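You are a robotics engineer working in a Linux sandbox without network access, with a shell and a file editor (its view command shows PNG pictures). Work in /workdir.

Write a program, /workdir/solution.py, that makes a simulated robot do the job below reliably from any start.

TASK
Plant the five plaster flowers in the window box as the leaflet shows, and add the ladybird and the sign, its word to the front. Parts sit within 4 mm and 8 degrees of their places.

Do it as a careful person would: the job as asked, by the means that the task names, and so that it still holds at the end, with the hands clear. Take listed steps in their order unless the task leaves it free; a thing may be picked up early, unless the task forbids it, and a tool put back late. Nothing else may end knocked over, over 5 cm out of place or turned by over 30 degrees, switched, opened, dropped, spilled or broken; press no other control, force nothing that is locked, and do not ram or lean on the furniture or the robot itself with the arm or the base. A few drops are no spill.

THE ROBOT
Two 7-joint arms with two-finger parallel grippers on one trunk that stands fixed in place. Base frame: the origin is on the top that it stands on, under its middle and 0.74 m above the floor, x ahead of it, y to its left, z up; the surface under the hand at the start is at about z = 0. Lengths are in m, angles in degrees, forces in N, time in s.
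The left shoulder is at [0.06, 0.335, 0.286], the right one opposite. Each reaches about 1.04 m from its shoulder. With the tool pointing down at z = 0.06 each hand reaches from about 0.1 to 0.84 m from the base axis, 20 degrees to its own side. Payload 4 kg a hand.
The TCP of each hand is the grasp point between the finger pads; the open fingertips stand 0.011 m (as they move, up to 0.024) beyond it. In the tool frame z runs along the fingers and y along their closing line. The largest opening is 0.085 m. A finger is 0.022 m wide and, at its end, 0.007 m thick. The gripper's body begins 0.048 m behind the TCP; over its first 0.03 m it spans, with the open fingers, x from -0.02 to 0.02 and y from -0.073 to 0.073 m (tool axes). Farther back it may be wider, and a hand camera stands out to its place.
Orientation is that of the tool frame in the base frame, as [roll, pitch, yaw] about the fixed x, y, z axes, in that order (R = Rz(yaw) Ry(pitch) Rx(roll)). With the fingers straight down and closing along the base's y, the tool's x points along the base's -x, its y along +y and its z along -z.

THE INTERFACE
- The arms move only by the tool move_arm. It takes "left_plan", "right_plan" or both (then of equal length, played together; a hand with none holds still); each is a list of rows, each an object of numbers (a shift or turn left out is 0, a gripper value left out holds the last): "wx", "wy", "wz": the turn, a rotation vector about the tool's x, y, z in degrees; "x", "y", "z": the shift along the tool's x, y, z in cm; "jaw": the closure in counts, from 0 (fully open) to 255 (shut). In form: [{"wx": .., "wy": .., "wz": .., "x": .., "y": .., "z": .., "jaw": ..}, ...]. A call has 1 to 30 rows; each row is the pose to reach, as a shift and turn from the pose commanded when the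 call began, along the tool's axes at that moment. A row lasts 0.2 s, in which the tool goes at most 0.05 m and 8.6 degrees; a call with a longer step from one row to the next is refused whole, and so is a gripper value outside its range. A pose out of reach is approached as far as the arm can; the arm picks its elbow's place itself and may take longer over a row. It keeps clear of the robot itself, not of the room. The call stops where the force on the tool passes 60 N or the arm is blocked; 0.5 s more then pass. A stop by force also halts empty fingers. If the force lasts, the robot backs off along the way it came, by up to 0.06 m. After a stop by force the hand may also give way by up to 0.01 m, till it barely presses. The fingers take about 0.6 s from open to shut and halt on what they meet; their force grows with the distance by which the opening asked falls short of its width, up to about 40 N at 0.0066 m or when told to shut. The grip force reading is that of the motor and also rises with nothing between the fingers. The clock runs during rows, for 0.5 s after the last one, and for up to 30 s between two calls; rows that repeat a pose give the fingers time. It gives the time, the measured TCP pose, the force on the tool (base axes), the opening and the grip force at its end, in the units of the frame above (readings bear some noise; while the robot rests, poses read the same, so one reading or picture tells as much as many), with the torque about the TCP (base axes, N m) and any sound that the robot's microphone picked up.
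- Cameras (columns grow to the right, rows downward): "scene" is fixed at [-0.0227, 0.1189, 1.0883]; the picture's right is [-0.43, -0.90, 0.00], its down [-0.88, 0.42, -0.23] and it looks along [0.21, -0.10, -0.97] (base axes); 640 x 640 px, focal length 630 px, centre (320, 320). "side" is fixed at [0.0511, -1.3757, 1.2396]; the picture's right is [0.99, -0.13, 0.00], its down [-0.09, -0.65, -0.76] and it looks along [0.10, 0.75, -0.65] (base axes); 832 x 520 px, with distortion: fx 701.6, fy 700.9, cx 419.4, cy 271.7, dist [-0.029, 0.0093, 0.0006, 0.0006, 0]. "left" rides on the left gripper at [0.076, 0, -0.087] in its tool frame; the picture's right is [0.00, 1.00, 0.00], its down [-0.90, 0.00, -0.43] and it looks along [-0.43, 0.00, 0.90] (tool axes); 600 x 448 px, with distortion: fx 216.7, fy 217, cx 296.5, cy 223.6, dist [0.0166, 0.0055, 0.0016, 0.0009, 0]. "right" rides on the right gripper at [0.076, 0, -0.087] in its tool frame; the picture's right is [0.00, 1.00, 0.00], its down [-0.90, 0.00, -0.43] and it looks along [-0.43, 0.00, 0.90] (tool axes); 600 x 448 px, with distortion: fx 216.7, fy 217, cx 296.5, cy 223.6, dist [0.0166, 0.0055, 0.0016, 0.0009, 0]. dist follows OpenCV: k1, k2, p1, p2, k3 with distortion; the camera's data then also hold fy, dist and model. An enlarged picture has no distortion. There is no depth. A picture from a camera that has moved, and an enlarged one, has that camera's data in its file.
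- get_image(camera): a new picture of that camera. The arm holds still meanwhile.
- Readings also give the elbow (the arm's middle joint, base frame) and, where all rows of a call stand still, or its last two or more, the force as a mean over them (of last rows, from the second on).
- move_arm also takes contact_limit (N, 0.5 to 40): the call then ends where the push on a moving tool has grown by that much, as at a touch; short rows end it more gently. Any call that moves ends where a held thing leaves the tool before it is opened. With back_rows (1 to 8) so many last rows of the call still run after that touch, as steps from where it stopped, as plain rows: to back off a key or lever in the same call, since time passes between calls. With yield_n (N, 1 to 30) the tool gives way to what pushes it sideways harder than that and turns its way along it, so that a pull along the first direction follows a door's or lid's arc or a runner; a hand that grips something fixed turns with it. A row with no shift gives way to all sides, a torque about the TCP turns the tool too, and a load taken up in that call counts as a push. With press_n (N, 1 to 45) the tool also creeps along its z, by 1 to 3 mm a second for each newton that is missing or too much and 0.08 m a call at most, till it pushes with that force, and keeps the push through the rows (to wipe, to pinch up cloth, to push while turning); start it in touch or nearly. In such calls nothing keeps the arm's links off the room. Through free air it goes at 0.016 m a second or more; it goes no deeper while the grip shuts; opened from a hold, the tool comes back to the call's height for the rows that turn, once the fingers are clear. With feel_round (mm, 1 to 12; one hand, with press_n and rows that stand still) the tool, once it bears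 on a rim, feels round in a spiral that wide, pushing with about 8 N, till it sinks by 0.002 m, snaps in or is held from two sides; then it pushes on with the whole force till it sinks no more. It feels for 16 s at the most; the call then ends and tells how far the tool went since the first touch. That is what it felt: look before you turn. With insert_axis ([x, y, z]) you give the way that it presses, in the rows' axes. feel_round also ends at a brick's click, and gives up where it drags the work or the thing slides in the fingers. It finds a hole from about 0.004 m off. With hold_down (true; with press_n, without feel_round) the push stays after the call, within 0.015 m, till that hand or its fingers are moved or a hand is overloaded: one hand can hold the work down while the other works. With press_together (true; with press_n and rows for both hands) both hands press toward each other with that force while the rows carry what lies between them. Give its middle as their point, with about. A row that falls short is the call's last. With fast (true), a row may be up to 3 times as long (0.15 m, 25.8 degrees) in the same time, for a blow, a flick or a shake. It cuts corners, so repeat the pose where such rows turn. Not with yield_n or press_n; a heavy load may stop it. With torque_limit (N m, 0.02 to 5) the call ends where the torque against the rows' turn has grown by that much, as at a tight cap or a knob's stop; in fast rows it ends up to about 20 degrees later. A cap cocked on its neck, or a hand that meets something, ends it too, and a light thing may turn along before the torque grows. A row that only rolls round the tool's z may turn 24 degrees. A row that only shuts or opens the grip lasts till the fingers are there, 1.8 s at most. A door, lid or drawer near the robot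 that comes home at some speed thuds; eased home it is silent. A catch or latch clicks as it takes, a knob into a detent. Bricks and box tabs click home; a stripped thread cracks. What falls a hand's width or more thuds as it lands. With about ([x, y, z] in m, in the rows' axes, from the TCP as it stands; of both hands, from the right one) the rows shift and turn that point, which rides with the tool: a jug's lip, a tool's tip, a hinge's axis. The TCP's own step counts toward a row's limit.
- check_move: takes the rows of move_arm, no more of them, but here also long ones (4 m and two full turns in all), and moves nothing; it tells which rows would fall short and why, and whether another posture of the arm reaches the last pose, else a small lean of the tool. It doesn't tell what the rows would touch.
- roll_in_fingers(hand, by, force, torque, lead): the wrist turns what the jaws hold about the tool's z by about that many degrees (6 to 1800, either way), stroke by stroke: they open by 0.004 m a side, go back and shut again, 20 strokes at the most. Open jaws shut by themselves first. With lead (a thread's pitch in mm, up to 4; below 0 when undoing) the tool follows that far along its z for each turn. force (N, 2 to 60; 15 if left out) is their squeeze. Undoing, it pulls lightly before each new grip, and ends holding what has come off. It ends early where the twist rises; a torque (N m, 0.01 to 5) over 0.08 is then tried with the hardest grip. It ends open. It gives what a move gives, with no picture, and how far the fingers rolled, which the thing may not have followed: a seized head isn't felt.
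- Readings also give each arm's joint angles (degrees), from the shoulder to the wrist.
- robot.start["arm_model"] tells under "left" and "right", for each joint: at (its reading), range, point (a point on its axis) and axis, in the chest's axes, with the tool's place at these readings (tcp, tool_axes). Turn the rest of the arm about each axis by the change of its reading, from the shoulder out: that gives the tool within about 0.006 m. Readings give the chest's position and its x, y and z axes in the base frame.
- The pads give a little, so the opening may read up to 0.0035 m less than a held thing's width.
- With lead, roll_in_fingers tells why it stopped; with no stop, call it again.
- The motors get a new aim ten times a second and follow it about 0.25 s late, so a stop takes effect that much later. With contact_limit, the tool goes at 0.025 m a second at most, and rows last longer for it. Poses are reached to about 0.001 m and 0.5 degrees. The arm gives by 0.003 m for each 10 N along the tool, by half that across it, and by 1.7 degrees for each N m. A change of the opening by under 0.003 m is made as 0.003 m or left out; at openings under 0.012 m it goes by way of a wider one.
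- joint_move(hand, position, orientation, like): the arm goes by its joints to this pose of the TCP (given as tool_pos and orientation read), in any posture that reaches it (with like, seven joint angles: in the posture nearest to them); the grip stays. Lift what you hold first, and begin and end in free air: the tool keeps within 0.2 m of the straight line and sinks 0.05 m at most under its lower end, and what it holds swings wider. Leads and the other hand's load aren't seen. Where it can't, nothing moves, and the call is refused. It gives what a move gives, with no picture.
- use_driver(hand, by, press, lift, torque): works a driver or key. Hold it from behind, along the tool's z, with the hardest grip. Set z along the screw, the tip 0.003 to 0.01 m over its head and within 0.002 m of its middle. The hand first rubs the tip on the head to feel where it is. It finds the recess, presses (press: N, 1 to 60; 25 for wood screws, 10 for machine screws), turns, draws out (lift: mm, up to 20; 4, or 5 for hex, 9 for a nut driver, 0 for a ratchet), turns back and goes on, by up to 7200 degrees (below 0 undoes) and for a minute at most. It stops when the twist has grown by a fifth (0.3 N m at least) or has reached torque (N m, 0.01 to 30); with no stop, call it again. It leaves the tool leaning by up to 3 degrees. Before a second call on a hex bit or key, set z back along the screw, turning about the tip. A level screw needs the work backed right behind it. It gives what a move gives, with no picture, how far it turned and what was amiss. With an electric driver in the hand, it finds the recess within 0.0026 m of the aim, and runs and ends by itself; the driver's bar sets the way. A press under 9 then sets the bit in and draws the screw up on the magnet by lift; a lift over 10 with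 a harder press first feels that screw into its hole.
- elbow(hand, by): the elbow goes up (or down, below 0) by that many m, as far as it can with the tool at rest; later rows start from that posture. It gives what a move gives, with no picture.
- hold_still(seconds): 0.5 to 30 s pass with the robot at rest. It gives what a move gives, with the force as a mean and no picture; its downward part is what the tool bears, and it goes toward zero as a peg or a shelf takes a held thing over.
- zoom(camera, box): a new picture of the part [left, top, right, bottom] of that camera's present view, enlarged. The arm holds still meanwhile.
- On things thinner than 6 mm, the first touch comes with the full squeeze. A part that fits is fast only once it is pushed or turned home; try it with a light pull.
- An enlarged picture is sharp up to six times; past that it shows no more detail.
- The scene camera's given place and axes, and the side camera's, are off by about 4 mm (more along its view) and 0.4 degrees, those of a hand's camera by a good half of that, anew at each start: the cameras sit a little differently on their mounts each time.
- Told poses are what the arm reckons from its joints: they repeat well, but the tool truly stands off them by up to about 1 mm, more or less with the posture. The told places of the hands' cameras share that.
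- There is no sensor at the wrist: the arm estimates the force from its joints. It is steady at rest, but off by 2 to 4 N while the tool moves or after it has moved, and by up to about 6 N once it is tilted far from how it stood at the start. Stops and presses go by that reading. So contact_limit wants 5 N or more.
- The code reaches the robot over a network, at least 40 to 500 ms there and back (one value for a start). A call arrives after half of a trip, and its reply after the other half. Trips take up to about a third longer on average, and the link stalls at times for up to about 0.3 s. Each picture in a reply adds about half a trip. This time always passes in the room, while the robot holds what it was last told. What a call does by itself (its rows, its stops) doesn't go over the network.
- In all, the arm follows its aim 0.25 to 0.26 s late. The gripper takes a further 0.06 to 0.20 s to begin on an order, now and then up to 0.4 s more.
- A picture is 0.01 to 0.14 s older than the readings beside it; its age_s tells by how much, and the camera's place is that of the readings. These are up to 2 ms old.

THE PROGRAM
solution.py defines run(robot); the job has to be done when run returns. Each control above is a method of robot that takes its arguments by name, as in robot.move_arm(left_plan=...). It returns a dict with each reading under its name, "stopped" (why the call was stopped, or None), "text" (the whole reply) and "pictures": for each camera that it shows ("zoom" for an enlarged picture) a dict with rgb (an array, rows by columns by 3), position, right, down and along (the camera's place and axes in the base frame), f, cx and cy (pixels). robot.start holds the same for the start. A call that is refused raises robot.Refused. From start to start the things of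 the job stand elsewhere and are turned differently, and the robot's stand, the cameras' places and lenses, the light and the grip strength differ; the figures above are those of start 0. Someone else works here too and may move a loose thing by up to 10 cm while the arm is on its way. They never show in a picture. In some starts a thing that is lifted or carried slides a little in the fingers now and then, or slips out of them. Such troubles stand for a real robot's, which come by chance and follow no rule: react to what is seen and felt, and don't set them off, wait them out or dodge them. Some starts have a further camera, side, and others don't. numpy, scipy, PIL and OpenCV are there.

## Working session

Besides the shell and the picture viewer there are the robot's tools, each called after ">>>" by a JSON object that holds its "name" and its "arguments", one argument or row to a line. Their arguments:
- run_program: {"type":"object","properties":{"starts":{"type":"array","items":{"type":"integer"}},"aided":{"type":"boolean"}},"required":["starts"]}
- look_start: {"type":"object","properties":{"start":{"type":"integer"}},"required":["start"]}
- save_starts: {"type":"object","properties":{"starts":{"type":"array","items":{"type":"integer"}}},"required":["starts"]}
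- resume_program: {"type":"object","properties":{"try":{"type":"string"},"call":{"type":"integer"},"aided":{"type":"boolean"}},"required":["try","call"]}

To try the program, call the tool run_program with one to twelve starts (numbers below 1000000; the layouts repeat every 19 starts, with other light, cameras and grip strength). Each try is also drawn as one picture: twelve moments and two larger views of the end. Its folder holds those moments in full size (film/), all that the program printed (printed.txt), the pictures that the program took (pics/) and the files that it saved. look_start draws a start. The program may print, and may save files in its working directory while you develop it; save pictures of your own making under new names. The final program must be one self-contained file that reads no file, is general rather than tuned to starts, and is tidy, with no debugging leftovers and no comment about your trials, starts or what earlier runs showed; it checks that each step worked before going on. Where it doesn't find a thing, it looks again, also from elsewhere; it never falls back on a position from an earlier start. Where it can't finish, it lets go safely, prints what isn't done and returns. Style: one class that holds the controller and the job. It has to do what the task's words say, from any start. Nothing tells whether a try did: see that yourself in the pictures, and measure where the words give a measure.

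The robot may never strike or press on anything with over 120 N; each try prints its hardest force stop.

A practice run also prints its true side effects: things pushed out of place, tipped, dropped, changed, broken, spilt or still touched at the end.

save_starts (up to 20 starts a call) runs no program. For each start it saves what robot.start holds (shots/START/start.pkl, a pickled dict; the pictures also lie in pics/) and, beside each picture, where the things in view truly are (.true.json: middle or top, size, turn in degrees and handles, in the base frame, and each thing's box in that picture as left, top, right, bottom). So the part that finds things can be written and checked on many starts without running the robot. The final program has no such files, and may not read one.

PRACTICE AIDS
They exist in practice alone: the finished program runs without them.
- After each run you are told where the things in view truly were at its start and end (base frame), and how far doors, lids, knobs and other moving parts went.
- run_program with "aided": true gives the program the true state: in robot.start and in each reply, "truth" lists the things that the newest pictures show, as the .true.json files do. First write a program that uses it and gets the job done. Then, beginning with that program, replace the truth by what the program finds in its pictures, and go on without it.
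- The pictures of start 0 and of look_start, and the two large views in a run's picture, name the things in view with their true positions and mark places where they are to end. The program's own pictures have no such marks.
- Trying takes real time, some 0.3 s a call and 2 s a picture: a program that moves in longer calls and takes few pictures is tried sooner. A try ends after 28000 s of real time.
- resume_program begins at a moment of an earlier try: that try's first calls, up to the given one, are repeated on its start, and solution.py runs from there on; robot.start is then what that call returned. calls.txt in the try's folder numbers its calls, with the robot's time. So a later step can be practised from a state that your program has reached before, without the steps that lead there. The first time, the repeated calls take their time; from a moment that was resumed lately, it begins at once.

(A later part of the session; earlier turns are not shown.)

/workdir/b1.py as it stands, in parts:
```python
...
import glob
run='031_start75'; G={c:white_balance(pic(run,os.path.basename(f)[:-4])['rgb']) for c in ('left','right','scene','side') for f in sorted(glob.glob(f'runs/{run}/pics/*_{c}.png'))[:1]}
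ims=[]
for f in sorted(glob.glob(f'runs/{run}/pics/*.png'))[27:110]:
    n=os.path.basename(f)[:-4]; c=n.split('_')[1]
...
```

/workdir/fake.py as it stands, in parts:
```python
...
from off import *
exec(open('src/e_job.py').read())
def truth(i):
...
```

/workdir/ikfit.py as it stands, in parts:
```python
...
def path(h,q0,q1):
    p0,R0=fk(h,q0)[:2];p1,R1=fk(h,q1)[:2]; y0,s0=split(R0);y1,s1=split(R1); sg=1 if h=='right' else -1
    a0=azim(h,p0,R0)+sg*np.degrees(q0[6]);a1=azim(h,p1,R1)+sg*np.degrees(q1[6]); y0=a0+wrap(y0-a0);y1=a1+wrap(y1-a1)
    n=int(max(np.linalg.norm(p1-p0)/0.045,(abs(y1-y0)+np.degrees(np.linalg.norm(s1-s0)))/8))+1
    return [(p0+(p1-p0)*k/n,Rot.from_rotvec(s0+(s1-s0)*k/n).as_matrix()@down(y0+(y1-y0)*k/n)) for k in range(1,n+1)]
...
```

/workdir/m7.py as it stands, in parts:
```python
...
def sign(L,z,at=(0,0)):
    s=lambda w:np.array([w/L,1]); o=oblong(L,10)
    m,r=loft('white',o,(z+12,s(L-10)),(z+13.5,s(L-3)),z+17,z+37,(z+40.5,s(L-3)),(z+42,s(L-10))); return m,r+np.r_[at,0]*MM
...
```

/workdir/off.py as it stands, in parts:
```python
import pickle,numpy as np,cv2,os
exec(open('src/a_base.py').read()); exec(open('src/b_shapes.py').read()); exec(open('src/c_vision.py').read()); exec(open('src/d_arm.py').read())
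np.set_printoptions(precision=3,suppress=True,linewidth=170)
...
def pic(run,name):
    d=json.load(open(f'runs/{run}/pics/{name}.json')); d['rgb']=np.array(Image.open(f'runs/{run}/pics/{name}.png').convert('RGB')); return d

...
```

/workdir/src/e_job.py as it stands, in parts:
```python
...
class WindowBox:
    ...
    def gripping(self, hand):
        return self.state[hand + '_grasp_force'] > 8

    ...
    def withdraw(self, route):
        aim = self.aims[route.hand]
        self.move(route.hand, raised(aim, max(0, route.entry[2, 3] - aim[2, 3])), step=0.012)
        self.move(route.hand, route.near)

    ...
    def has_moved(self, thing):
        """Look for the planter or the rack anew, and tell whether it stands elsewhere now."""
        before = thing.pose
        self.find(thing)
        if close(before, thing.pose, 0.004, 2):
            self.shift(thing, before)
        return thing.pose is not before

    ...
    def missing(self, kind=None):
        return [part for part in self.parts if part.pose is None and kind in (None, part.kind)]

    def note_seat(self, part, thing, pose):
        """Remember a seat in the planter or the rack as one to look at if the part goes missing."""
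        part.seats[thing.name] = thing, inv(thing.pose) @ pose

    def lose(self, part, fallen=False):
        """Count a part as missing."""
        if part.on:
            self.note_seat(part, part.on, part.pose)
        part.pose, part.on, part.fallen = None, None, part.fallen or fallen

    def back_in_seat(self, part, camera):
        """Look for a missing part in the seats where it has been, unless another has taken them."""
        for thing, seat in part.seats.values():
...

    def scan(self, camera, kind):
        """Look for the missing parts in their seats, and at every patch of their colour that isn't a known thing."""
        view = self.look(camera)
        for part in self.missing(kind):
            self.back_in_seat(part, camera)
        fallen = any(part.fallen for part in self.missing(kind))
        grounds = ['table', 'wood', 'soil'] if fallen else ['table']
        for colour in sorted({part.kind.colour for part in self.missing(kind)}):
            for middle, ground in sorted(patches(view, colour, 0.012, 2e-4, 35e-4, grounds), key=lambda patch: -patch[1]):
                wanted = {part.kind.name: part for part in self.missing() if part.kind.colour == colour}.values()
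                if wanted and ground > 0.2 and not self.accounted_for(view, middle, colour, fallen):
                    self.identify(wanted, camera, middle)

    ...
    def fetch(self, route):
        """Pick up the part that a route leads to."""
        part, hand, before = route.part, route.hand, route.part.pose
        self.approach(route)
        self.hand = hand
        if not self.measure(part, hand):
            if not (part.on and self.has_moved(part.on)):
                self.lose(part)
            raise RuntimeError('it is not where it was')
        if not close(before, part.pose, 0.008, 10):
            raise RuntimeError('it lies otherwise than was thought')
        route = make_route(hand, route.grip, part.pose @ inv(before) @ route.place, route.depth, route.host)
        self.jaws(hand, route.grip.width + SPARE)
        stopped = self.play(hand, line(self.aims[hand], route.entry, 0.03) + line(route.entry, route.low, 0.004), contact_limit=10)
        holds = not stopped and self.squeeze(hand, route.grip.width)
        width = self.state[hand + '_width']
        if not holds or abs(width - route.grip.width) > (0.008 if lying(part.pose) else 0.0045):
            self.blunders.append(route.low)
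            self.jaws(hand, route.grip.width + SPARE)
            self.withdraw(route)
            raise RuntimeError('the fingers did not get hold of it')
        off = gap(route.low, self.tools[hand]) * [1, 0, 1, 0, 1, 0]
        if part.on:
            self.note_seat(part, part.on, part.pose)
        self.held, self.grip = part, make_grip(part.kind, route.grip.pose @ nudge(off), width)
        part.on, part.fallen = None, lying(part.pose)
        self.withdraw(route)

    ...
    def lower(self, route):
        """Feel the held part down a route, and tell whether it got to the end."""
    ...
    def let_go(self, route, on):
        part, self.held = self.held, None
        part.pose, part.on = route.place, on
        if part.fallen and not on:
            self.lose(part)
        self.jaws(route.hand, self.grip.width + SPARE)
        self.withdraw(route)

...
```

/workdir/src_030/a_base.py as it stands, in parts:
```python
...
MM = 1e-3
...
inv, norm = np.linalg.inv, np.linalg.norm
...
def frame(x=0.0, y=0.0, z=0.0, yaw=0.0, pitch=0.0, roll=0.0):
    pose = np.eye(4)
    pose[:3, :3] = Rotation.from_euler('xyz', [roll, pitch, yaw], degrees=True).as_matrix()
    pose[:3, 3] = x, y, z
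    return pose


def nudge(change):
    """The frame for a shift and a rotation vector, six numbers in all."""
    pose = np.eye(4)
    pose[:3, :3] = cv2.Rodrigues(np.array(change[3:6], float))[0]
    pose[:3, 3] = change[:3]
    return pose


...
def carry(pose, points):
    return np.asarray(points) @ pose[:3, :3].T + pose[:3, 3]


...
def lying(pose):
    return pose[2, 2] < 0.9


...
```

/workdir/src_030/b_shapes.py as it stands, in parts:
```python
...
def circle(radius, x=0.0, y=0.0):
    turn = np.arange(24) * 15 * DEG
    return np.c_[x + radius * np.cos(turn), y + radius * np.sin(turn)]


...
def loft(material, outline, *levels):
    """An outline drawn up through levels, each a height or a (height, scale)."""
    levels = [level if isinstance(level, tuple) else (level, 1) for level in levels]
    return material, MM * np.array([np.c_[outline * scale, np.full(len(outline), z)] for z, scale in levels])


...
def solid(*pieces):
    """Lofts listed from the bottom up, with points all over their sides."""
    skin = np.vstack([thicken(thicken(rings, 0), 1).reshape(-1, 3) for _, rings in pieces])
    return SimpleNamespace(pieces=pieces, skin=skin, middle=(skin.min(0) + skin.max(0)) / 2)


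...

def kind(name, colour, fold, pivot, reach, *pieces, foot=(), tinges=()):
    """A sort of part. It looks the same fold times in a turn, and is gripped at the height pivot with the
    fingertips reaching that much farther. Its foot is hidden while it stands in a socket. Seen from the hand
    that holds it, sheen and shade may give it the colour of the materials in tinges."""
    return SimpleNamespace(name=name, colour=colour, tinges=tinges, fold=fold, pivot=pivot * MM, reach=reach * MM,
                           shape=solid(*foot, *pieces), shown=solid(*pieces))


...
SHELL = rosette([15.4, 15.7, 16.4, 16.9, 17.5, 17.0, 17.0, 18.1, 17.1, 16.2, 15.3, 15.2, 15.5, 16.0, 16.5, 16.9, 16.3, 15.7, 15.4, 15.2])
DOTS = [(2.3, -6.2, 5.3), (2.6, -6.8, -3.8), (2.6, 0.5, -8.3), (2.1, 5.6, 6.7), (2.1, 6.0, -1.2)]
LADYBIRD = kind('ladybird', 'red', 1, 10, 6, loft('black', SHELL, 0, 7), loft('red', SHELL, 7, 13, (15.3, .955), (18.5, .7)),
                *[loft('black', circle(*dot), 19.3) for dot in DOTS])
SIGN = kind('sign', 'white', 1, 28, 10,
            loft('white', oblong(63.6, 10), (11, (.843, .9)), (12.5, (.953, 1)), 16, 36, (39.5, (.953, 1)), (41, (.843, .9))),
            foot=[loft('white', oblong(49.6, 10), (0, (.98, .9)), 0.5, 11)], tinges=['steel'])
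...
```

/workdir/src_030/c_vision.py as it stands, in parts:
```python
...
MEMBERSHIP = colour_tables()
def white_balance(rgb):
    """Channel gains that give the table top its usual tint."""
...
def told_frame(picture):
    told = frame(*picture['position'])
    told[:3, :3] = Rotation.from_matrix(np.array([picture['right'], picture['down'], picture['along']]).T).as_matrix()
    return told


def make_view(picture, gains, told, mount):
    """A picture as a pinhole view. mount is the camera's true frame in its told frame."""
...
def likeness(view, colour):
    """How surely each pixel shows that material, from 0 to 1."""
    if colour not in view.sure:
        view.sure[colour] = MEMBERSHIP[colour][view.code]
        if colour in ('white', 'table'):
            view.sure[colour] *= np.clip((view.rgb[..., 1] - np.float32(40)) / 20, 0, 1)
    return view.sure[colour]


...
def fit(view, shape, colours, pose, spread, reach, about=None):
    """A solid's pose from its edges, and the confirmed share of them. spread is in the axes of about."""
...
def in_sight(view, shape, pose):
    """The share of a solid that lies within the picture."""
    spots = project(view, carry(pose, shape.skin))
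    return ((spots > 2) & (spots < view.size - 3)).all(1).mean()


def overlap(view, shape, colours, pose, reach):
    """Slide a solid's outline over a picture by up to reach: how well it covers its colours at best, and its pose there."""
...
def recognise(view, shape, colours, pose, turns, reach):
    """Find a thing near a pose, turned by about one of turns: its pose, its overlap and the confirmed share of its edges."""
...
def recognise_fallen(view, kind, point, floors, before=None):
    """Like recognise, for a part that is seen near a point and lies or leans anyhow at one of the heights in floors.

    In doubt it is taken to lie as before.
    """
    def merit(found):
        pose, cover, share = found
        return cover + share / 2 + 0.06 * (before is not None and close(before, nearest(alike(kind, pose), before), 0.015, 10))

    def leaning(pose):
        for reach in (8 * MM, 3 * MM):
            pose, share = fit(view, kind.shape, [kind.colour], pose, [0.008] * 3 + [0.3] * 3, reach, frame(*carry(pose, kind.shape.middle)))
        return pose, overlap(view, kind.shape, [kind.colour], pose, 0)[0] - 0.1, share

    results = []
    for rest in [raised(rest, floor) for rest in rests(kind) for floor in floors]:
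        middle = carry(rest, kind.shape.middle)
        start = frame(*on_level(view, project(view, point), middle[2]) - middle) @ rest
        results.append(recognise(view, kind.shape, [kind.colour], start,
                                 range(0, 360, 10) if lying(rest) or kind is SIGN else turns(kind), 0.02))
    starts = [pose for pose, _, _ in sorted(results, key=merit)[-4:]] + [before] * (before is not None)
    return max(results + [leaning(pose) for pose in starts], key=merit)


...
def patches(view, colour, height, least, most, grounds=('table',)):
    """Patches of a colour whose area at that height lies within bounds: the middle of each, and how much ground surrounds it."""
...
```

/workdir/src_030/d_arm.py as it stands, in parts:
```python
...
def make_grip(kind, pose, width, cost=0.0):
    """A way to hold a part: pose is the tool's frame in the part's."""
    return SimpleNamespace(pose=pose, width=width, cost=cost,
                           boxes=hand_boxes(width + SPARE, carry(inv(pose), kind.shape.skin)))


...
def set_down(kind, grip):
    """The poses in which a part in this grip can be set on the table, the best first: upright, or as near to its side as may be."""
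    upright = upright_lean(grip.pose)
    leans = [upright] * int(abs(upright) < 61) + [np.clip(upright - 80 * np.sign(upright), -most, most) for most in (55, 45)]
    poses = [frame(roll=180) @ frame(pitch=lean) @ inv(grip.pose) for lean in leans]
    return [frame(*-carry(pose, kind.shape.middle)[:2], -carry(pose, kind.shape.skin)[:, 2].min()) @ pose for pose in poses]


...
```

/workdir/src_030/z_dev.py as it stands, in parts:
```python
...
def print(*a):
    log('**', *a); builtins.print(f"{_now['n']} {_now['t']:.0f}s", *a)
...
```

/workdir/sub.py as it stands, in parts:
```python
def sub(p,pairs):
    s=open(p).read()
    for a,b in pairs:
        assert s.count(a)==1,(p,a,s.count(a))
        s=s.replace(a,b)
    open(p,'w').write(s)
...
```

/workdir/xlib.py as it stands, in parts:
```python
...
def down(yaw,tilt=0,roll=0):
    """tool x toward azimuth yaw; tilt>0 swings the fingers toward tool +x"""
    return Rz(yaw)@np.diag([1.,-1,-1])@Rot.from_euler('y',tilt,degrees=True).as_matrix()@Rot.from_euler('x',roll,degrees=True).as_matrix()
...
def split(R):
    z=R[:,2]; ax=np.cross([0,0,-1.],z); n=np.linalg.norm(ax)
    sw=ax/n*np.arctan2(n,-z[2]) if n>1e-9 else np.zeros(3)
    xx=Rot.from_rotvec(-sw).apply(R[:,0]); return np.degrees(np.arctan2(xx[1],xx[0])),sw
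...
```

View /workdir/t.png

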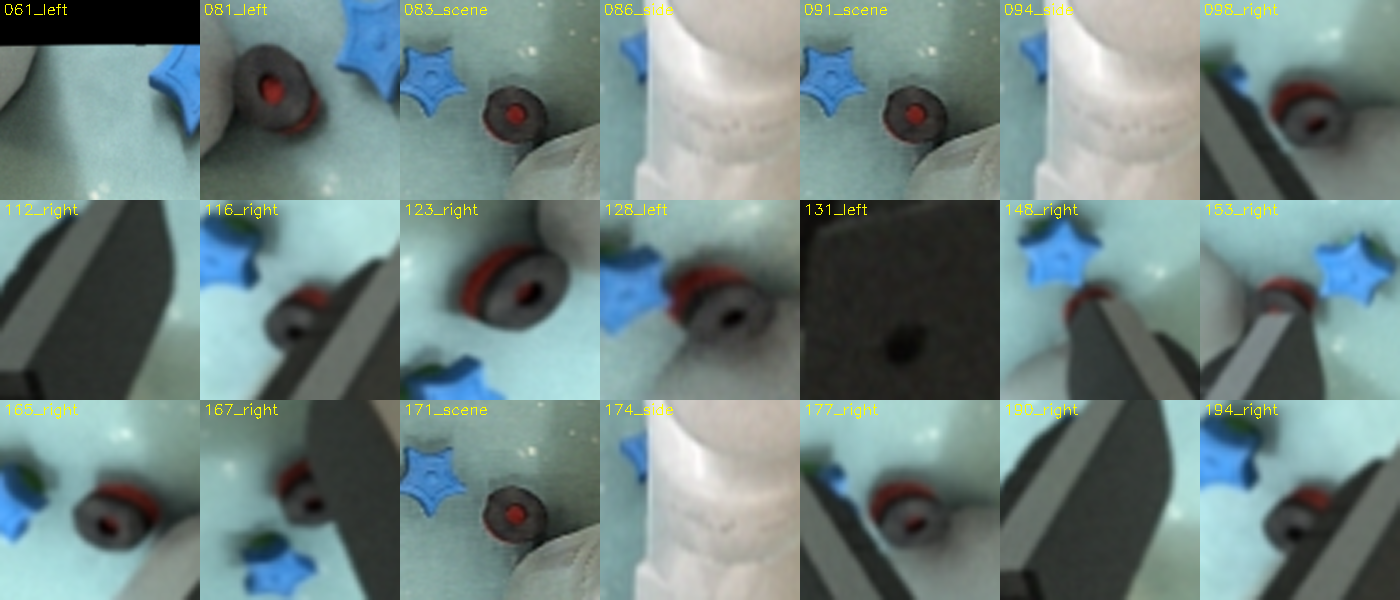

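```bash
cd /workdir; cp -r src src_031; python - <<'EOF'
from sub import sub
sub('src/b_shapes.py',[
('''def kind(name, colour, fold, pivot, reach, *pieces, foot=(), tinges=()):
    """A sort of part. It looks the same fold times in a turn, and is gripped at the height pivot with the
    fingertips reaching that much farther. Its foot is hidden while it stands in a socket. Seen from the hand
    that holds it, sheen and shade may give it the colour of the materials in tinges."""
    return SimpleNamespace(name=name, colour=colour, tinges=tinges, fold=fold, pivot=pivot * MM, reach=reach * MM,
                           shape=solid(*foot, *pieces), shown=solid(*pieces))
''','''def kind(name, colour, fold, pivot, reach, *pieces, foot=(), tinges=(), belly=None):
    """A sort of part. It looks the same fold times in a turn, and is gripped at the height pivot with the
    fingertips reaching that much farther. Its foot is hidden while it stands in a socket. Seen from the hand
    that holds it, sheen and shade may give it the colour of the materials in tinges. belly is its colour upside down."""
    return SimpleNamespace(name=name, colour=colour, tinges=tinges, belly=belly or colour, fold=fold, pivot=pivot * MM,
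                           reach=reach * MM, shape=solid(*foot, *pieces), shown=solid(*pieces))
'''),
("""for dot in DOTS])
SIGN""","""for dot in DOTS], belly='black')
SIGN"""),
])
sub('src/c_vision.py',[
("""    if colour not in view.sure:
        view.sure[colour] = MEMBERSHIP[colour][view.code]
""","""    if colour == 'black' and colour not in view.sure:
        grey = sum(MEMBERSHIP[material] for material in ('white', 'steel', 'soil', 'pink'))
        view.sure[colour] = np.minimum(grey, 1)[view.code] * np.clip((np.float32(105) - view.rgb[..., 1]) / 20, 0, 1)
    if colour not in view.sure:
        view.sure[colour] = MEMBERSHIP[colour][view.code]
"""),
("""    def leaning(pose):
        for reach in (8 * MM, 3 * MM):
            pose, share = fit(view, kind.shape, [kind.colour], pose, [0.008] * 3 + [0.3] * 3, reach, frame(*carry(pose, kind.shape.middle)))
        return pose, overlap(view, kind.shape, [kind.colour], pose, 0)[0] - 0.1, share
""","""    def colours(pose):
        return [kind.belly if pose[2, 2] < -0.5 else kind.colour]

    def leaning(pose):
        for reach in (8 * MM, 3 * MM):
            pose, share = fit(view, kind.shape, colours(pose), pose, [0.008] * 3 + [0.3] * 3, reach, frame(*carry(pose, kind.shape.middle)))
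        return pose, overlap(view, kind.shape, colours(pose), pose, 0)[0] - 0.1, share
"""),
("""        results.append(recognise(view, kind.shape, [kind.colour], start,
""","""        results.append(recognise(view, kind.shape, colours(rest), start,
"""),
])
sub('src/d_arm.py',[("upright - 80 * np.sign(upright)","upright - 88 * np.sign(upright)")])
sub('src/e_job.py',[
("'_grasp_force'] > 8","'_grasp_force'] > 4"),
("""        for colour in sorted({part.kind.colour for part in self.missing(kind)}):
            for middle, ground in sorted(patches(view, colour, 0.012, 2e-4, 35e-4, grounds), key=lambda patch: -patch[1]):
                wanted = {part.kind.name: part for part in self.missing() if part.kind.colour == colour}.values()
""","""        for colour in sorted({colour for part in self.missing(kind) for colour in self.colours(part)}):
            for middle, ground in sorted(patches(view, colour, 0.012, 2e-4, 35e-4, grounds), key=lambda patch: -patch[1]):
                wanted = {part.kind.name: part for part in self.missing() if colour in self.colours(part)}.values()
"""),
("""    def scan(self, camera, kind):
""","""    def colours(self, part):
        return [part.kind.colour] + [part.kind.belly] * part.fallen

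    def scan(self, camera, kind):
"""),
("""        part, hand, before = route.part, route.hand, route.part.pose
""","""        part, hand, before, on = route.part, route.hand, route.part.pose, route.part.on
"""),
("""            if not (part.on and self.has_moved(part.on)):
""","""            if not (on and self.has_moved(on)):
"""),
("""        if part.on:
            self.note_seat(part, part.on, part.pose)
        self.held, self.grip = part, make_grip(part.kind, route.grip.pose @ nudge(off), width)
        part.on, part.fallen = None, lying(part.pose)
        self.withdraw(route)
""","""        if on:
            self.note_seat(part, on, part.pose)
        self.held, self.grip = part, make_grip(part.kind, route.grip.pose @ nudge(off), width)
        part.on, part.fallen = None, lying(part.pose)
        self.withdraw(route)
        if not part.fallen and self.state[hand + '_width'] < width - 1.2 * MM:
            self.lower(route)
            self.let_go(route, on)
            raise RuntimeError('it has slid to the tips of the fingers')
"""),
])
EOF
cat > b2.py <<'EOF'
from off import *
import glob,time
ims=[]
for run,pt in [('031_start75',[.11,-.285,.01]),('030_start13',[.19,-.161,.01])]:
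  G={c:white_balance(pic(run,os.path.basename(f)[:-4])['rgb']) for c in ('left','right','scene','side') for f in sorted(glob.glob(f'runs/{run}/pics/*_{c}.png'))[:1]}
  k=0
  for f in sorted(glob.glob(f'runs/{run}/pics/*.png'))[31:110]:
    n=os.path.basename(f)[:-4]; c=n.split('_')[1]
    if c=='zoom' or k>=12: continue
    k+=1
    p=pic(run,n); v=make_view(p,G[c],told_frame(p),np.eye(4))
    ps=[(m,g) for m,g in patches(v,'black',.012,2e-4,35e-4,['table','wood','soil']) if g>.2]
    out=[]
    for m,g in ps:
        P,cv,sh=recognise_fallen(v,LADYBIRD,m,[0])
        out.append(f"{'*' if norm(m-pt)<.03 else ''}({m[0]:.2f},{m[1]:.2f}) t{np.degrees(np.arccos(np.clip(P[2,2],-1,1))):.0f} c{cv:.2f} s{sh:.2f}")
    print(run,n,'in sight' if in_sight(v,LADYBIRD.shape,frame(*pt))>.9 else '',*out)
    if k<=4: ims.append(cv2.resize(np.vstack([v.rgb[...,::-1],np.repeat(np.uint8(255*likeness(v,'black'))[...,None],3,2)]),(380,600)))
cv2.imwrite('t.png',np.vstack([np.hstack(ims[:4]),np.hstack(ims[4:])]))
EOF
python b2.py
```

```text
031_start75 083_scene in sight (0.74,-0.31) t180 c0.22 s0.28 (0.74,-0.51) t137 c0.46 s0.69 (0.43,0.30) t180 c0.18 s0.15 (0.40,-0.00) t180 c0.44 s0.46 (0.40,-0.29) t155 c0.41 s0.54 (0.32,-0.07) t180 c0.58 s0.52 (0.33,-0.40) t30 c0.48 s0.32 (0.24,-0.41) t127 c0.44 s0.69 *(0.11,-0.28) t180 c0.72 s0.96
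031_start75 086_side in sight (0.54,0.52) t148 c0.43 s0.93 (0.33,0.52) t146 c0.29 s0.87 (0.58,0.21) t180 c0.27 s0.55 (0.35,0.27) t129 c0.27 s0.79 (0.74,-0.12) t180 c0.46 s0.41 (0.24,0.38) t180 c0.18 s0.24 (0.43,0.14) t180 c0.35 s0.41 (0.30,0.11) t133 c0.21 s0.82 (0.06,0.52) t144 c0.17 s0.88 (0.44,-0.31) t0 c0.69 s0.32 (0.59,-0.60) t180 c0.26 s0.42 (0.03,-0.04) t180 c0.44 s0.40 (0.32,-0.44) t105 c0.50 s0.70 (0.24,-0.44) t180 c0.27 s0.49
031_start75 091_scene in sight (0.74,-0.51) t180 c0.29 s0.27 (0.58,0.04) t180 c0.38 s0.36 (0.29,0.10) t180 c0.36 s0.28 (0.32,-0.42) t90 c0.78 s0.47 (0.24,-0.41) t130 c0.37 s0.61 *(0.11,-0.28) t180 c0.72 s0.96
031_start75 094_side in sight (0.38,0.52) t144 c0.37 s0.77 (0.38,0.27) t180 c0.28 s0.23 (0.74,-0.12) t180 c0.47 s0.45 (0.08,0.52) t137 c0.38 s0.81 (0.29,0.08) t180 c0.33 s0.23 (0.59,-0.60) t180 c0.25 s0.44 (0.40,-0.44) t50 c0.26 s0.22 (0.32,-0.44) t107 c0.52 s0.69 (0.24,-0.44) t180 c0.26 s0.51
031_start75 098_right in sight (0.41,0.05) t180 c0.44 s0.13 (0.33,-0.08) t180 c0.31 s0.29 (0.33,-0.41) t180 c0.57 s0.57 (0.25,-0.41) t180 c0.45 s0.62 (0.24,0.11) t180 c0.22 s0.40 *(0.11,-0.29) t180 c0.63 s0.62 (0.04,0.01) t146 c0.30 s0.61 (-0.00,0.01) t180 c0.40 s0.28 (-0.08,-0.02) t180 c0.29 s0.31
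031_start75 103_right  (0.01,0.02) t142 c0.30 s0.45 (0.05,0.01) t148 c0.33 s0.46 (0.40,0.07) t180 c0.42 s0.25 (0.24,0.10) t180 c0.19 s0.48 (0.39,0.28) t140 c0.31 s0.77
031_start75 107_right  (0.26,-0.41) t180 c0.35 s0.53 (0.37,0.27) t180 c0.19 s0.06 (0.33,-0.42) t180 c0.69 s0.65 (0.51,-0.27) t180 c0.45 s0.18 (0.54,-0.52) t180 c0.26 s0.22 (0.71,0.26) t180 c0.31 s0.04 (0.85,-0.15) t173 c0.20 s0.21 (0.83,0.05) t180 c0.35 s0.49 (0.89,-0.08) t180 c0.28 s0.00 (0.88,0.08) t180 c0.27 s0.26 (0.90,-0.12) t180 c0.28 s0.05 (0.88,0.00) t180 c0.27 s0.02 (0.88,0.04) t180 c0.24 s0.07 (0.90,-0.06) t180 c0.28 s0.00 (0.92,-0.01) t180 c0.27 s0.02 (0.92,0.03) t180 c0.27 s0.05 (0.92,0.07) t180 c0.27 s0.00 (1.00,0.06) t180 c0.25 s0.10
031_start75 112_right in sight (0.42,0.04) t180 c0.39 s0.31 (0.03,0.01) t180 c0.46 s0.37 (0.25,-0.42) t180 c0.57 s0.85 (0.33,-0.42) t180 c0.65 s0.76
031_start75 116_right in sight (0.30,-0.02) t180 c0.30 s0.26 (0.34,-0.42) t101 c0.58 s0.64 (0.26,-0.42) t180 c0.50 s0.56
031_start75 120_right  (0.26,-0.42) t180 c0.42 s0.49 (0.34,-0.42) t90 c0.79 s0.58 (0.73,-0.13) t180 c0.47 s0.44 (0.38,-0.63) t157 c0.20 s0.29 (0.54,-0.52) t180 c0.21 s0.16
031_start75 123_right in sight (0.26,-0.42) t180 c0.39 s0.51 *(0.11,-0.30) t169 c0.48 s0.74 (0.73,-0.08) t180 c0.52 s0.44 (0.41,0.02) t180 c0.17 s0.27 (0.06,-0.00) t180 c0.48 s0.42 (0.57,0.09) t180 c0.31 s0.34 (0.24,0.11) t180 c0.32 s0.61 (0.58,0.15) t137 c0.34 s0.51
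031_start75 128_left in sight (0.42,0.29) t180 c0.22 s0.07 (0.42,0.06) t180 c0.47 s0.18 (0.39,-0.09) t180 c0.30 s0.26 (0.25,0.11) t180 c0.28 s0.35 *(0.11,-0.29) t180 c0.62 s0.49
030_start13 090_left in sight *(0.19,-0.16) t180 c0.78 s0.70
030_start13 091_scene in sight (-0.06,-0.17) t180 c0.37 s0.37 (0.10,-0.33) t180 c0.41 s0.35 (0.09,0.33) t180 c0.36 s0.11 (0.13,-0.02) t0 c0.68 s0.26 *(0.18,-0.16) t180 c0.66 s0.70 (0.21,0.38) t137 c0.14 s0.43 (0.36,0.30) t180 c0.11 s0.19 (0.21,0.34) t180 c0.35 s0.27 (0.25,-0.41) t180 c0.43 s0.54 (0.39,0.06) t180 c0.50 s0.32 (0.33,-0.42) t90 c0.76 s0.44 (0.39,-0.34) t180 c0.29 s0.37 (0.42,-0.41) t180 c0.26 s0.18 (0.57,0.06) t180 c0.35 s0.27
030_start13 093_side in sight (0.62,0.54) t162 c0.26 s0.93 (0.62,0.11) t180 c0.45 s0.53 (0.38,0.27) t180 c0.39 s0.56 (0.20,0.37) t139 c0.25 s0.86 (0.40,-0.04) t180 c0.47 s0.71 (0.57,-0.17) t150 c0.23 s0.69 (0.38,-0.10) t151 c0.09 s0.55 (0.78,-0.51) t180 c0.39 s0.46 (0.39,-0.34) t180 c0.31 s0.44 (0.60,-0.57) t180 c0.23 s0.44 (0.33,-0.43) t118 c0.42 s0.78 (-0.13,-0.02) t155 c0.25 s0.78 (0.25,-0.43) t180 c0.33 s0.51
030_start13 100_scene in sight (0.10,-0.33) t180 c0.42 s0.25 (0.09,0.35) t121 c0.20 s0.46 *(0.18,-0.16) t180 c0.68 s0.85 (0.22,0.41) t180 c0.10 s0.44 (0.21,0.34) t180 c0.37 s0.11 (0.25,-0.42) t180 c0.42 s0.51 (0.33,-0.42) t90 c0.77 s0.43 (0.39,0.06) t180 c0.51 s0.31 (0.39,0.32) t180 c0.25 s0.05 (0.40,-0.34) t180 c0.30 s0.31 (0.42,-0.42) t180 c0.26 s0.19 (0.57,0.06) t180 c0.35 s0.26
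030_start13 102_side in sight (0.58,0.54) t180 c0.38 s0.66 (0.29,0.54) t157 c0.27 s0.82 (0.62,0.11) t180 c0.44 s0.62 (0.92,-0.14) t180 c0.32 s0.69 (0.37,0.26) t148 c0.17 s0.93 (0.20,0.38) t130 c0.24 s0.84 (0.28,0.10) t145 c0.19 s0.93 (0.40,-0.04) t180 c0.48 s0.68 (0.38,-0.10) t180 c0.22 s0.34 (0.78,-0.51) t180 c0.42 s0.47 (0.41,-0.28) t180 c0.19 s0.61 (0.39,-0.34) t180 c0.29 s0.51 (0.60,-0.57) t180 c0.23 s0.44 (0.33,-0.43) t119 c0.41 s0.79 (0.24,-0.43) t180 c0.33 s0.53
030_start13 108_right in sight (0.40,-0.32) t159 c0.30 s0.54 (0.40,0.04) t180 c0.51 s0.18 (0.33,-0.41) t180 c0.56 s0.56 (0.25,-0.41) t180 c0.45 s0.55 (0.22,0.36) t123 c0.46 s0.49 *(0.19,-0.16) t180 c0.70 s0.86 (0.15,-0.03) t0 c0.69 s0.40 (0.11,-0.32) t137 c0.33 s0.58
030_start13 113_right in sight *(0.19,-0.16) t174 c0.66 s0.92 (0.41,-0.03) t180 c0.51 s0.26 (0.37,0.25) t180 c0.23 s0.46
030_start13 117_right in sight *(0.19,-0.16) t180 c0.76 s0.76 (0.25,-0.40) t180 c0.38 s0.70 (0.33,-0.41) t180 c0.62 s0.52 (0.37,0.25) t180 c0.16 s0.12 (0.39,-0.33) t180 c0.32 s0.40 (0.41,-0.40) t180 c0.20 s0.44
030_start13 121_right in sight *(0.19,-0.16) t180 c0.68 s0.87 (0.40,-0.32) t155 c0.43 s0.71 (0.33,-0.41) t180 c0.64 s0.71 (0.41,-0.39) t159 c0.18 s0.57 (0.25,-0.41) t180 c0.50 s0.69
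030_start13 126_right in sight (0.41,-0.33) t180 c0.26 s0.37 *(0.19,-0.16) t160 c0.56 s0.76 (0.34,-0.42) t104 c0.58 s0.64 (0.26,-0.42) t180 c0.46 s0.67 (0.26,-0.50) t180 c0.29 s0.60
030_start13 130_right  (0.26,-0.41) t180 c0.47 s0.61 (0.34,-0.41) t90 c0.81 s0.60 (0.27,-0.50) t180 c0.29 s0.47 (0.42,-0.41) t180 c0.21 s0.06 (0.73,-0.17) t157 c0.64 s0.81 (0.74,-0.44) t128 c0.20 s0.59
030_start13 134_right in sight (0.74,-0.38) t137 c0.29 s0.48 (0.33,-0.42) t0 c0.79 s0.55 (0.40,-0.42) t180 c0.30 s0.15 (0.27,-0.42) t158 c0.38 s0.58 (0.11,-0.34) t138 c0.29 s0.50 (0.56,-0.18) t180 c0.49 s0.51 *(0.19,-0.16) t180 c0.60 s0.70 (0.34,-0.12) t140 c0.27 s0.44 (0.59,0.12) t126 c0.47 s0.67
```

View /workdir/t.png

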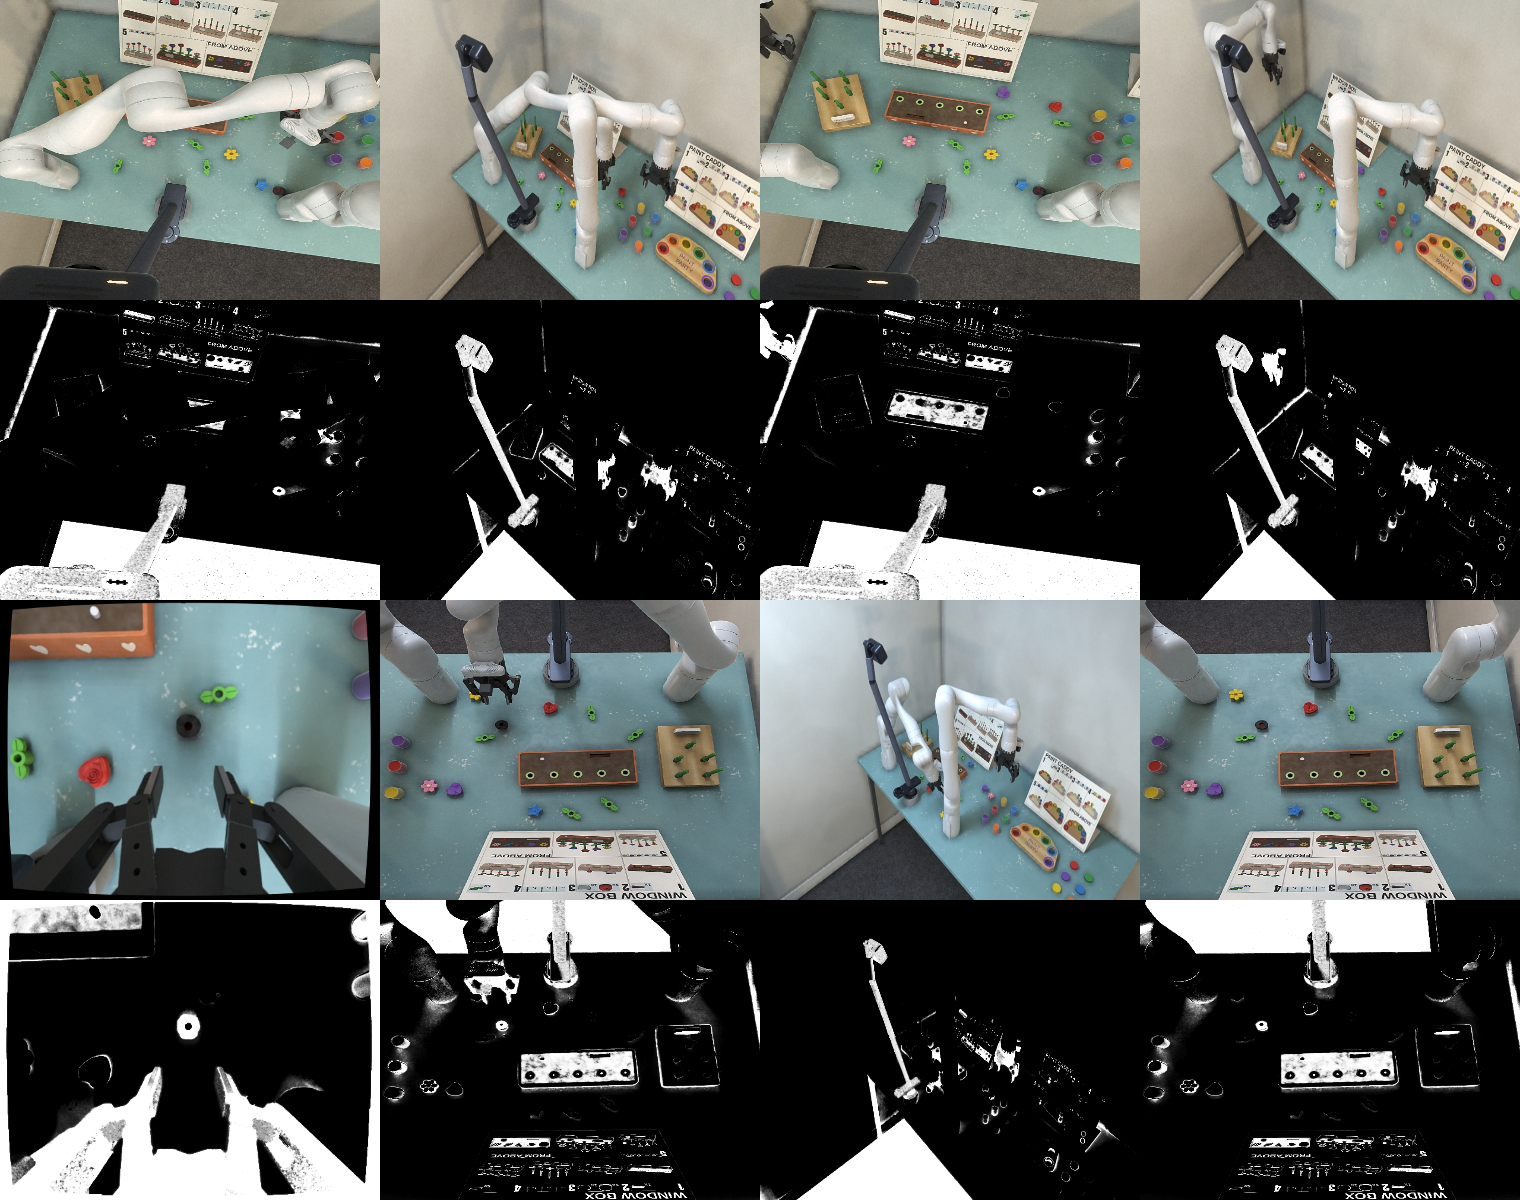

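```bash
cd /workdir; python - <<'EOF'
from sub import sub
sub('src/b_shapes.py',[
("""LADYBIRD = kind('ladybird', 'red', 1, 10, 6, loft('black', SHELL, 0, 7), loft('red', SHELL, 7, 13, (15.3, .955), (18.5, .7)),
                *[loft('black', circle(*dot), 19.3) for dot in DOTS], belly='black')
""","""LADYBIRD = kind('ladybird', 'red', 1, 10, 6, loft('black', SHELL, 0, 7), loft('red', SHELL, 7, 13, (15.3, .955), (18.5, .7)),
                *[loft('black', circle(*dot), 19.3) for dot in DOTS], foot=[loft('hole', circle(5.7), 0)], belly='black')
""")])
sub('src/c_vision.py',[
("""        grey = sum(MEMBERSHIP[material] for material in ('white', 'steel', 'soil', 'pink'))
        view.sure[colour] = np.minimum(grey, 1)[view.code] * np.clip((np.float32(105) - view.rgb[..., 1]) / 20, 0, 1)
""","""        grey = np.minimum(sum(MEMBERSHIP[material] for material in ('white', 'steel', 'soil', 'pink')), 1)[view.code]
        dark = np.clip((np.float32(100) - view.rgb[..., 1]) / 20, 0, 1)
        view.sure[colour] = cv2.morphologyEx(grey * dark, cv2.MORPH_OPEN, np.ones((3, 3)))
""")])
EOF
python b2.py | sed -E 's/\(-?[0-9.]+,-?[0-9.]+\) t[0-9]+ c0\.[0-5][0-9] s[0-9.]+/./g' | cut -c1-220
```

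```text
031_start75 083_scene in sight . . . . . . . . . . . . . . . *(0.11,-0.28) t180 c0.79 s0.90
031_start75 086_side in sight . . . . . .
031_start75 091_scene in sight . . . (0.32,-0.41) t90 c0.78 s0.46 . *(0.11,-0.28) t180 c0.77 s0.93
031_start75 094_side in sight . . . .
031_start75 098_right in sight . . (0.33,-0.41) t180 c0.61 s0.51 . . . *(0.10,-0.29) t180 c0.63 s0.46 . . . . .
031_start75 103_right  . . . . . . . . . . . . . .
031_start75 107_right  . (0.33,-0.41) t180 c0.64 s0.62 . . . . . . . . . . . . . . . . . . . . . . . .
031_start75 112_right in sight . . . (0.33,-0.42) t180 c0.61 s0.60
031_start75 116_right in sight . . . .
031_start75 120_right  . (0.34,-0.42) t90 c0.80 s0.58 .
031_start75 123_right in sight . *. . . . . . .
031_start75 128_left in sight *(0.11,-0.29) t180 c0.60 s0.48 .
030_start13 090_left in sight *(0.19,-0.16) t180 c0.83 s0.74
030_start13 091_scene in sight . . . *(0.18,-0.16) t180 c0.64 s0.83 . . . (0.33,-0.41) t90 c0.77 s0.41 . . .
030_start13 093_side in sight . . . . . . . .
030_start13 100_scene in sight . . . *(0.18,-0.16) t180 c0.73 s0.84 . . (0.34,-0.41) t90 c0.77 s0.43 . .
030_start13 102_side in sight . . . . . . .
030_start13 108_right in sight . . . (0.33,-0.41) t180 c0.61 s0.47 . . *(0.19,-0.16) t180 c0.63 s0.84
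030_start13 113_right in sight *(0.19,-0.16) t180 c0.81 s0.63 . . .
030_start13 117_right in sight *(0.19,-0.16) t180 c0.79 s0.82 . . . . . .
030_start13 121_right in sight *(0.19,-0.16) t180 c0.68 s0.91 . (0.33,-0.41) t180 c0.62 s0.51 .
030_start13 126_right in sight *. . .
030_start13 130_right  . (0.34,-0.41) t90 c0.79 s0.62 . .
030_start13 134_right in sight . (0.35,-0.42) t50 c0.71 s0.58 . . . *. .
```

```bash
cd /workdir; python - <<'EOF'
from sub import sub
sub('src/e_job.py',[
("""        grounds = ['table', 'wood', 'soil'] if fallen else ['table']
        for colour in sorted({colour for part in self.missing(kind) for colour in self.colours(part)}):
""","""        for colour in dict.fromkeys(colour for part in self.missing(kind) for colour in self.colours(part)):
            grounds = ['table', 'wood', 'soil'] if fallen and colour != 'black' else ['table']
""")])
EOF
python build.py dev
```

```text
1678 lines
```

>>> {"name": "run_program", "arguments": {
  "starts": [75,52]
}}

```text
start 75: the program ran to its end; ended at 766 s after 395 calls; force stops 0; side effects: none; picture: runs/032_start75/film.png
truly, at the start (base frame, m): plaster planter middle [0.35, 0.048, 0.023], turned -92.0 degrees; short stem middle [0.318, 0.331, 0.052], turned -66.0 degrees; leaf pair middle [0.121, 0.184, 0.007], turned 170.0 degrees; yellow daisy head middle [0.218, -0.13, 0.011], turned 158.0 degrees; medium stem middle [0.419, 0.337, 0.065], turned -66.0 degrees; leaf pair middle [0.16, -0.069, 0.007], turned -171.0 degrees; purple bud head middle [0.464, -0.134, 0.012], turned 54.0 degrees; long stem middle [0.391, 0.401, 0.078], turned -66.0 degrees; leaf pair middle [0.374, -0.153, 0.007], turned 108.0 degrees; red rose head middle [0.437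, -0.296, 0.012], turned -122.0 degrees; medium stem middle [0.345, 0.381, 0.065], turned -66.0 degrees; leaf pair middle [0.374, -0.321, 0.007], turned 86.0 degrees; blue star flower head middle [0.121, -0.23, 0.011], turned 27.0 degrees; short stem middle [0.373, 0.317, 0.052], turned -66.0 degrees; leaf pair middle [0.238, -0.023, 0.007], turned -119.0 degrees; pink daisy head middle [0.227, 0.113, 0.011], turned 63.0 degrees
truly, at the end (base frame, m): plaster planter middle [0.35, 0.048, 0.023], turned -92.0 degrees; short stem middle [0.367, -0.073, 0.06], turned -124.0 degrees; leaf pair middle [0.37, -0.012, 0.075], turned 122.0 degrees; yellow daisy head middle [0.378, 0.167, 0.104], turned -153.0 degrees; medium stem middle [0.375, 0.108, 0.073], turned -138.0 degrees; leaf pair middle [0.372, 0.048, 0.075], turned -57.0 degrees; purple bud head middle [0.374, 0.109, 0.131], turned -93.0 degrees; long stem middle [0.372, 0.048, 0.086], turned -168.0 degrees; leaf pair middle [0.375, 0.108, 0.075], turned 123.0 degrees; red rose head middle [0.374, 0.048, 0.157], turned -92.0 degrees; medium stem middle [0.37, -0.012, 0.073], turned -93.0 degrees; leaf pair middle [0.377, 0.167, 0.075], turned 123.0 degrees; blue star flower head middle [0.369, -0.011, 0.13], turned 51.0 degrees; short stem middle [0.378, 0.168, 0.06], turned -78.0 degrees; leaf pair middle [0.368, -0.073, 0.075], turned 122.0 degrees; pink daisy head middle [0.367, -0.072, 0.104], turned -32.0 degrees
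44 100s ladybird: the fingers did not get hold of it
48 116s ladybird: it is not where it was
395 766s The window box is planted.

start 52: the program crashed; ended at 156 s after 72 calls; force stops 0; side effects: none; picture: runs/032_start52/film.png
truly, at the start (base frame, m): plaster planter middle [0.294, 0.152, 0.023], turned -87.0 degrees; short stem middle [0.289, 0.505, 0.052], turned -116.0 degrees; leaf pair middle [0.051, 0.459, 0.007], turned 165.0 degrees; yellow daisy head middle [0.066, 0.136, 0.011], turned -48.0 degrees; medium stem middle [0.359, 0.431, 0.065], turned -116.0 degrees; leaf pair middle [0.076, -0.068, 0.007], turned 132.0 degrees; purple bud head middle [0.422, 0.081, 0.012], turned -83.0 degrees; long stem middle [0.39, 0.494, 0.078], turned -116.0 degrees; leaf pair middle [0.174, 0.299, 0.007], turned -63.0 degrees; red rose head middle [0.429, 0.014, 0.012], turned 44.0 degrees; medium stem middle [0.345, 0.516, 0.065], turned -116.0 degrees; leaf pair middle [0.404, 0.228, 0.007], turned -65.0 degrees; blue star flower head middle [0.123, 0.015, 0.011], turned -146.0 degrees; short stem middle [0.314, 0.453, 0.052], turned -116.0 degrees; leaf pair middle [0.421, -0.077, 0.007], turned 150.0 degrees; pink daisy head middle [0.042, 0.226, 0.011], turned 140.0 degrees
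truly, at the end (base frame, m): plaster planter middle [0.294, 0.152, 0.023], turned -87.0 degrees; short stem middle [0.289, 0.505, 0.052], turned -116.0 degrees; leaf pair middle [0.051, 0.459, 0.007], turned 165.0 degrees; yellow daisy head middle [0.066, 0.136, 0.011], turned -48.0 degrees; medium stem middle [0.359, 0.431, 0.065], turned -116.0 degrees; leaf pair middle [0.076, -0.068, 0.007], turned 132.0 degrees; purple bud head middle [0.422, 0.081, 0.012], turned -83.0 degrees; long stem middle [0.39, 0.494, 0.078], turned -116.0 degrees; leaf pair middle [0.174, 0.299, 0.007], turned -63.0 degrees; red rose head middle [0.429, 0.014, 0.012], turned 44.0 degrees; medium stem middle [0.345, 0.516, 0.065], turned -116.0 degrees; leaf pair middle [0.404, 0.228, 0.007], turned -65.0 degrees; blue star flower head middle [0.123, 0.015, 0.011], turned -146.0 degrees; short stem middle [0.314, 0.453, 0.052], turned -116.0 degrees; leaf pair middle [0.421, -0.077, 0.007], turned 150.0 degrees; pink daisy head middle [0.042, 0.226, 0.011], turned 140.0 degrees
52 110s ladybird: it has left the fingers
Traceback (most recent call last):
  File "solution.py", line 1675, in run
    try: box.run()
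         ~~~~~~~^^
  File "solution.py", line 1574, in run
    self.carry_out(step)
    ~~~~~~~~~~~~~~^^^^^^
  File "solution.py", line 1670, in _carry_out
    log('=====', step.kind.name, f'x {step.place[0,3]*1e3:.0f} cpu {time.process_time():.0f}'); _co(self, step)
                                                                                                ~~~^^^^^^^^^^^^
  File "solution.py", line 1561, in carry_out
    self.attempt(step.kind.name, self.take_on, step)
    ~~~~~~~~~~~~^^^^^^^^^^^^^^^^^^^^^^^^^^^^^^^^^^^^
  File "solution.py", line 1550, in attempt
    action(*arguments)
    ~~~~~~^^^^^^^^^^^^
  File "solution.py", line 1531, in take_on
    self.search(step.kind)
    ~~~~~~~~~~~^^^^^^^^^^^
  File "solution.py", line 1286, in search
    self.scan(camera, kind)
    ~~~~~~~~~^^^^^^^^^^^^^^
  File "solution.py", line 1640, in g
    try: out = f(self, *a, **k)
               ~^^^^^^^^^^^^^^^
  File "solution.py", line 1276, in scan
    for colour in dict.fromkeys(colour for part in self.missing(kind) for colour in self.colours(part)):
                  ~~~~~~~~~~~~~^^^^^^^^^^^^^^^^^^^^^^^^^^^^^^^^^^^^^^^^^^^^^^^^^^^^^^^^^^^^^^^^^^^^^^^^
  File "solution.py", line 1276, in <genexpr>
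    for colour in dict.fromkeys(colour for part in self.missing(kind) for colour in self.colours(part)):
                                                                                    ~~~~~~~~~~~~^^^^^^
  File "solution.py", line 1268, in colours
    return [part.kind.colour] + [part.kind.belly] * part.fallen
                                ~~~~~~~~~~~~~~~~~~^~~~~~~~~~~~~
TypeError: can't multiply sequence by non-int of type 'numpy.bool'
```

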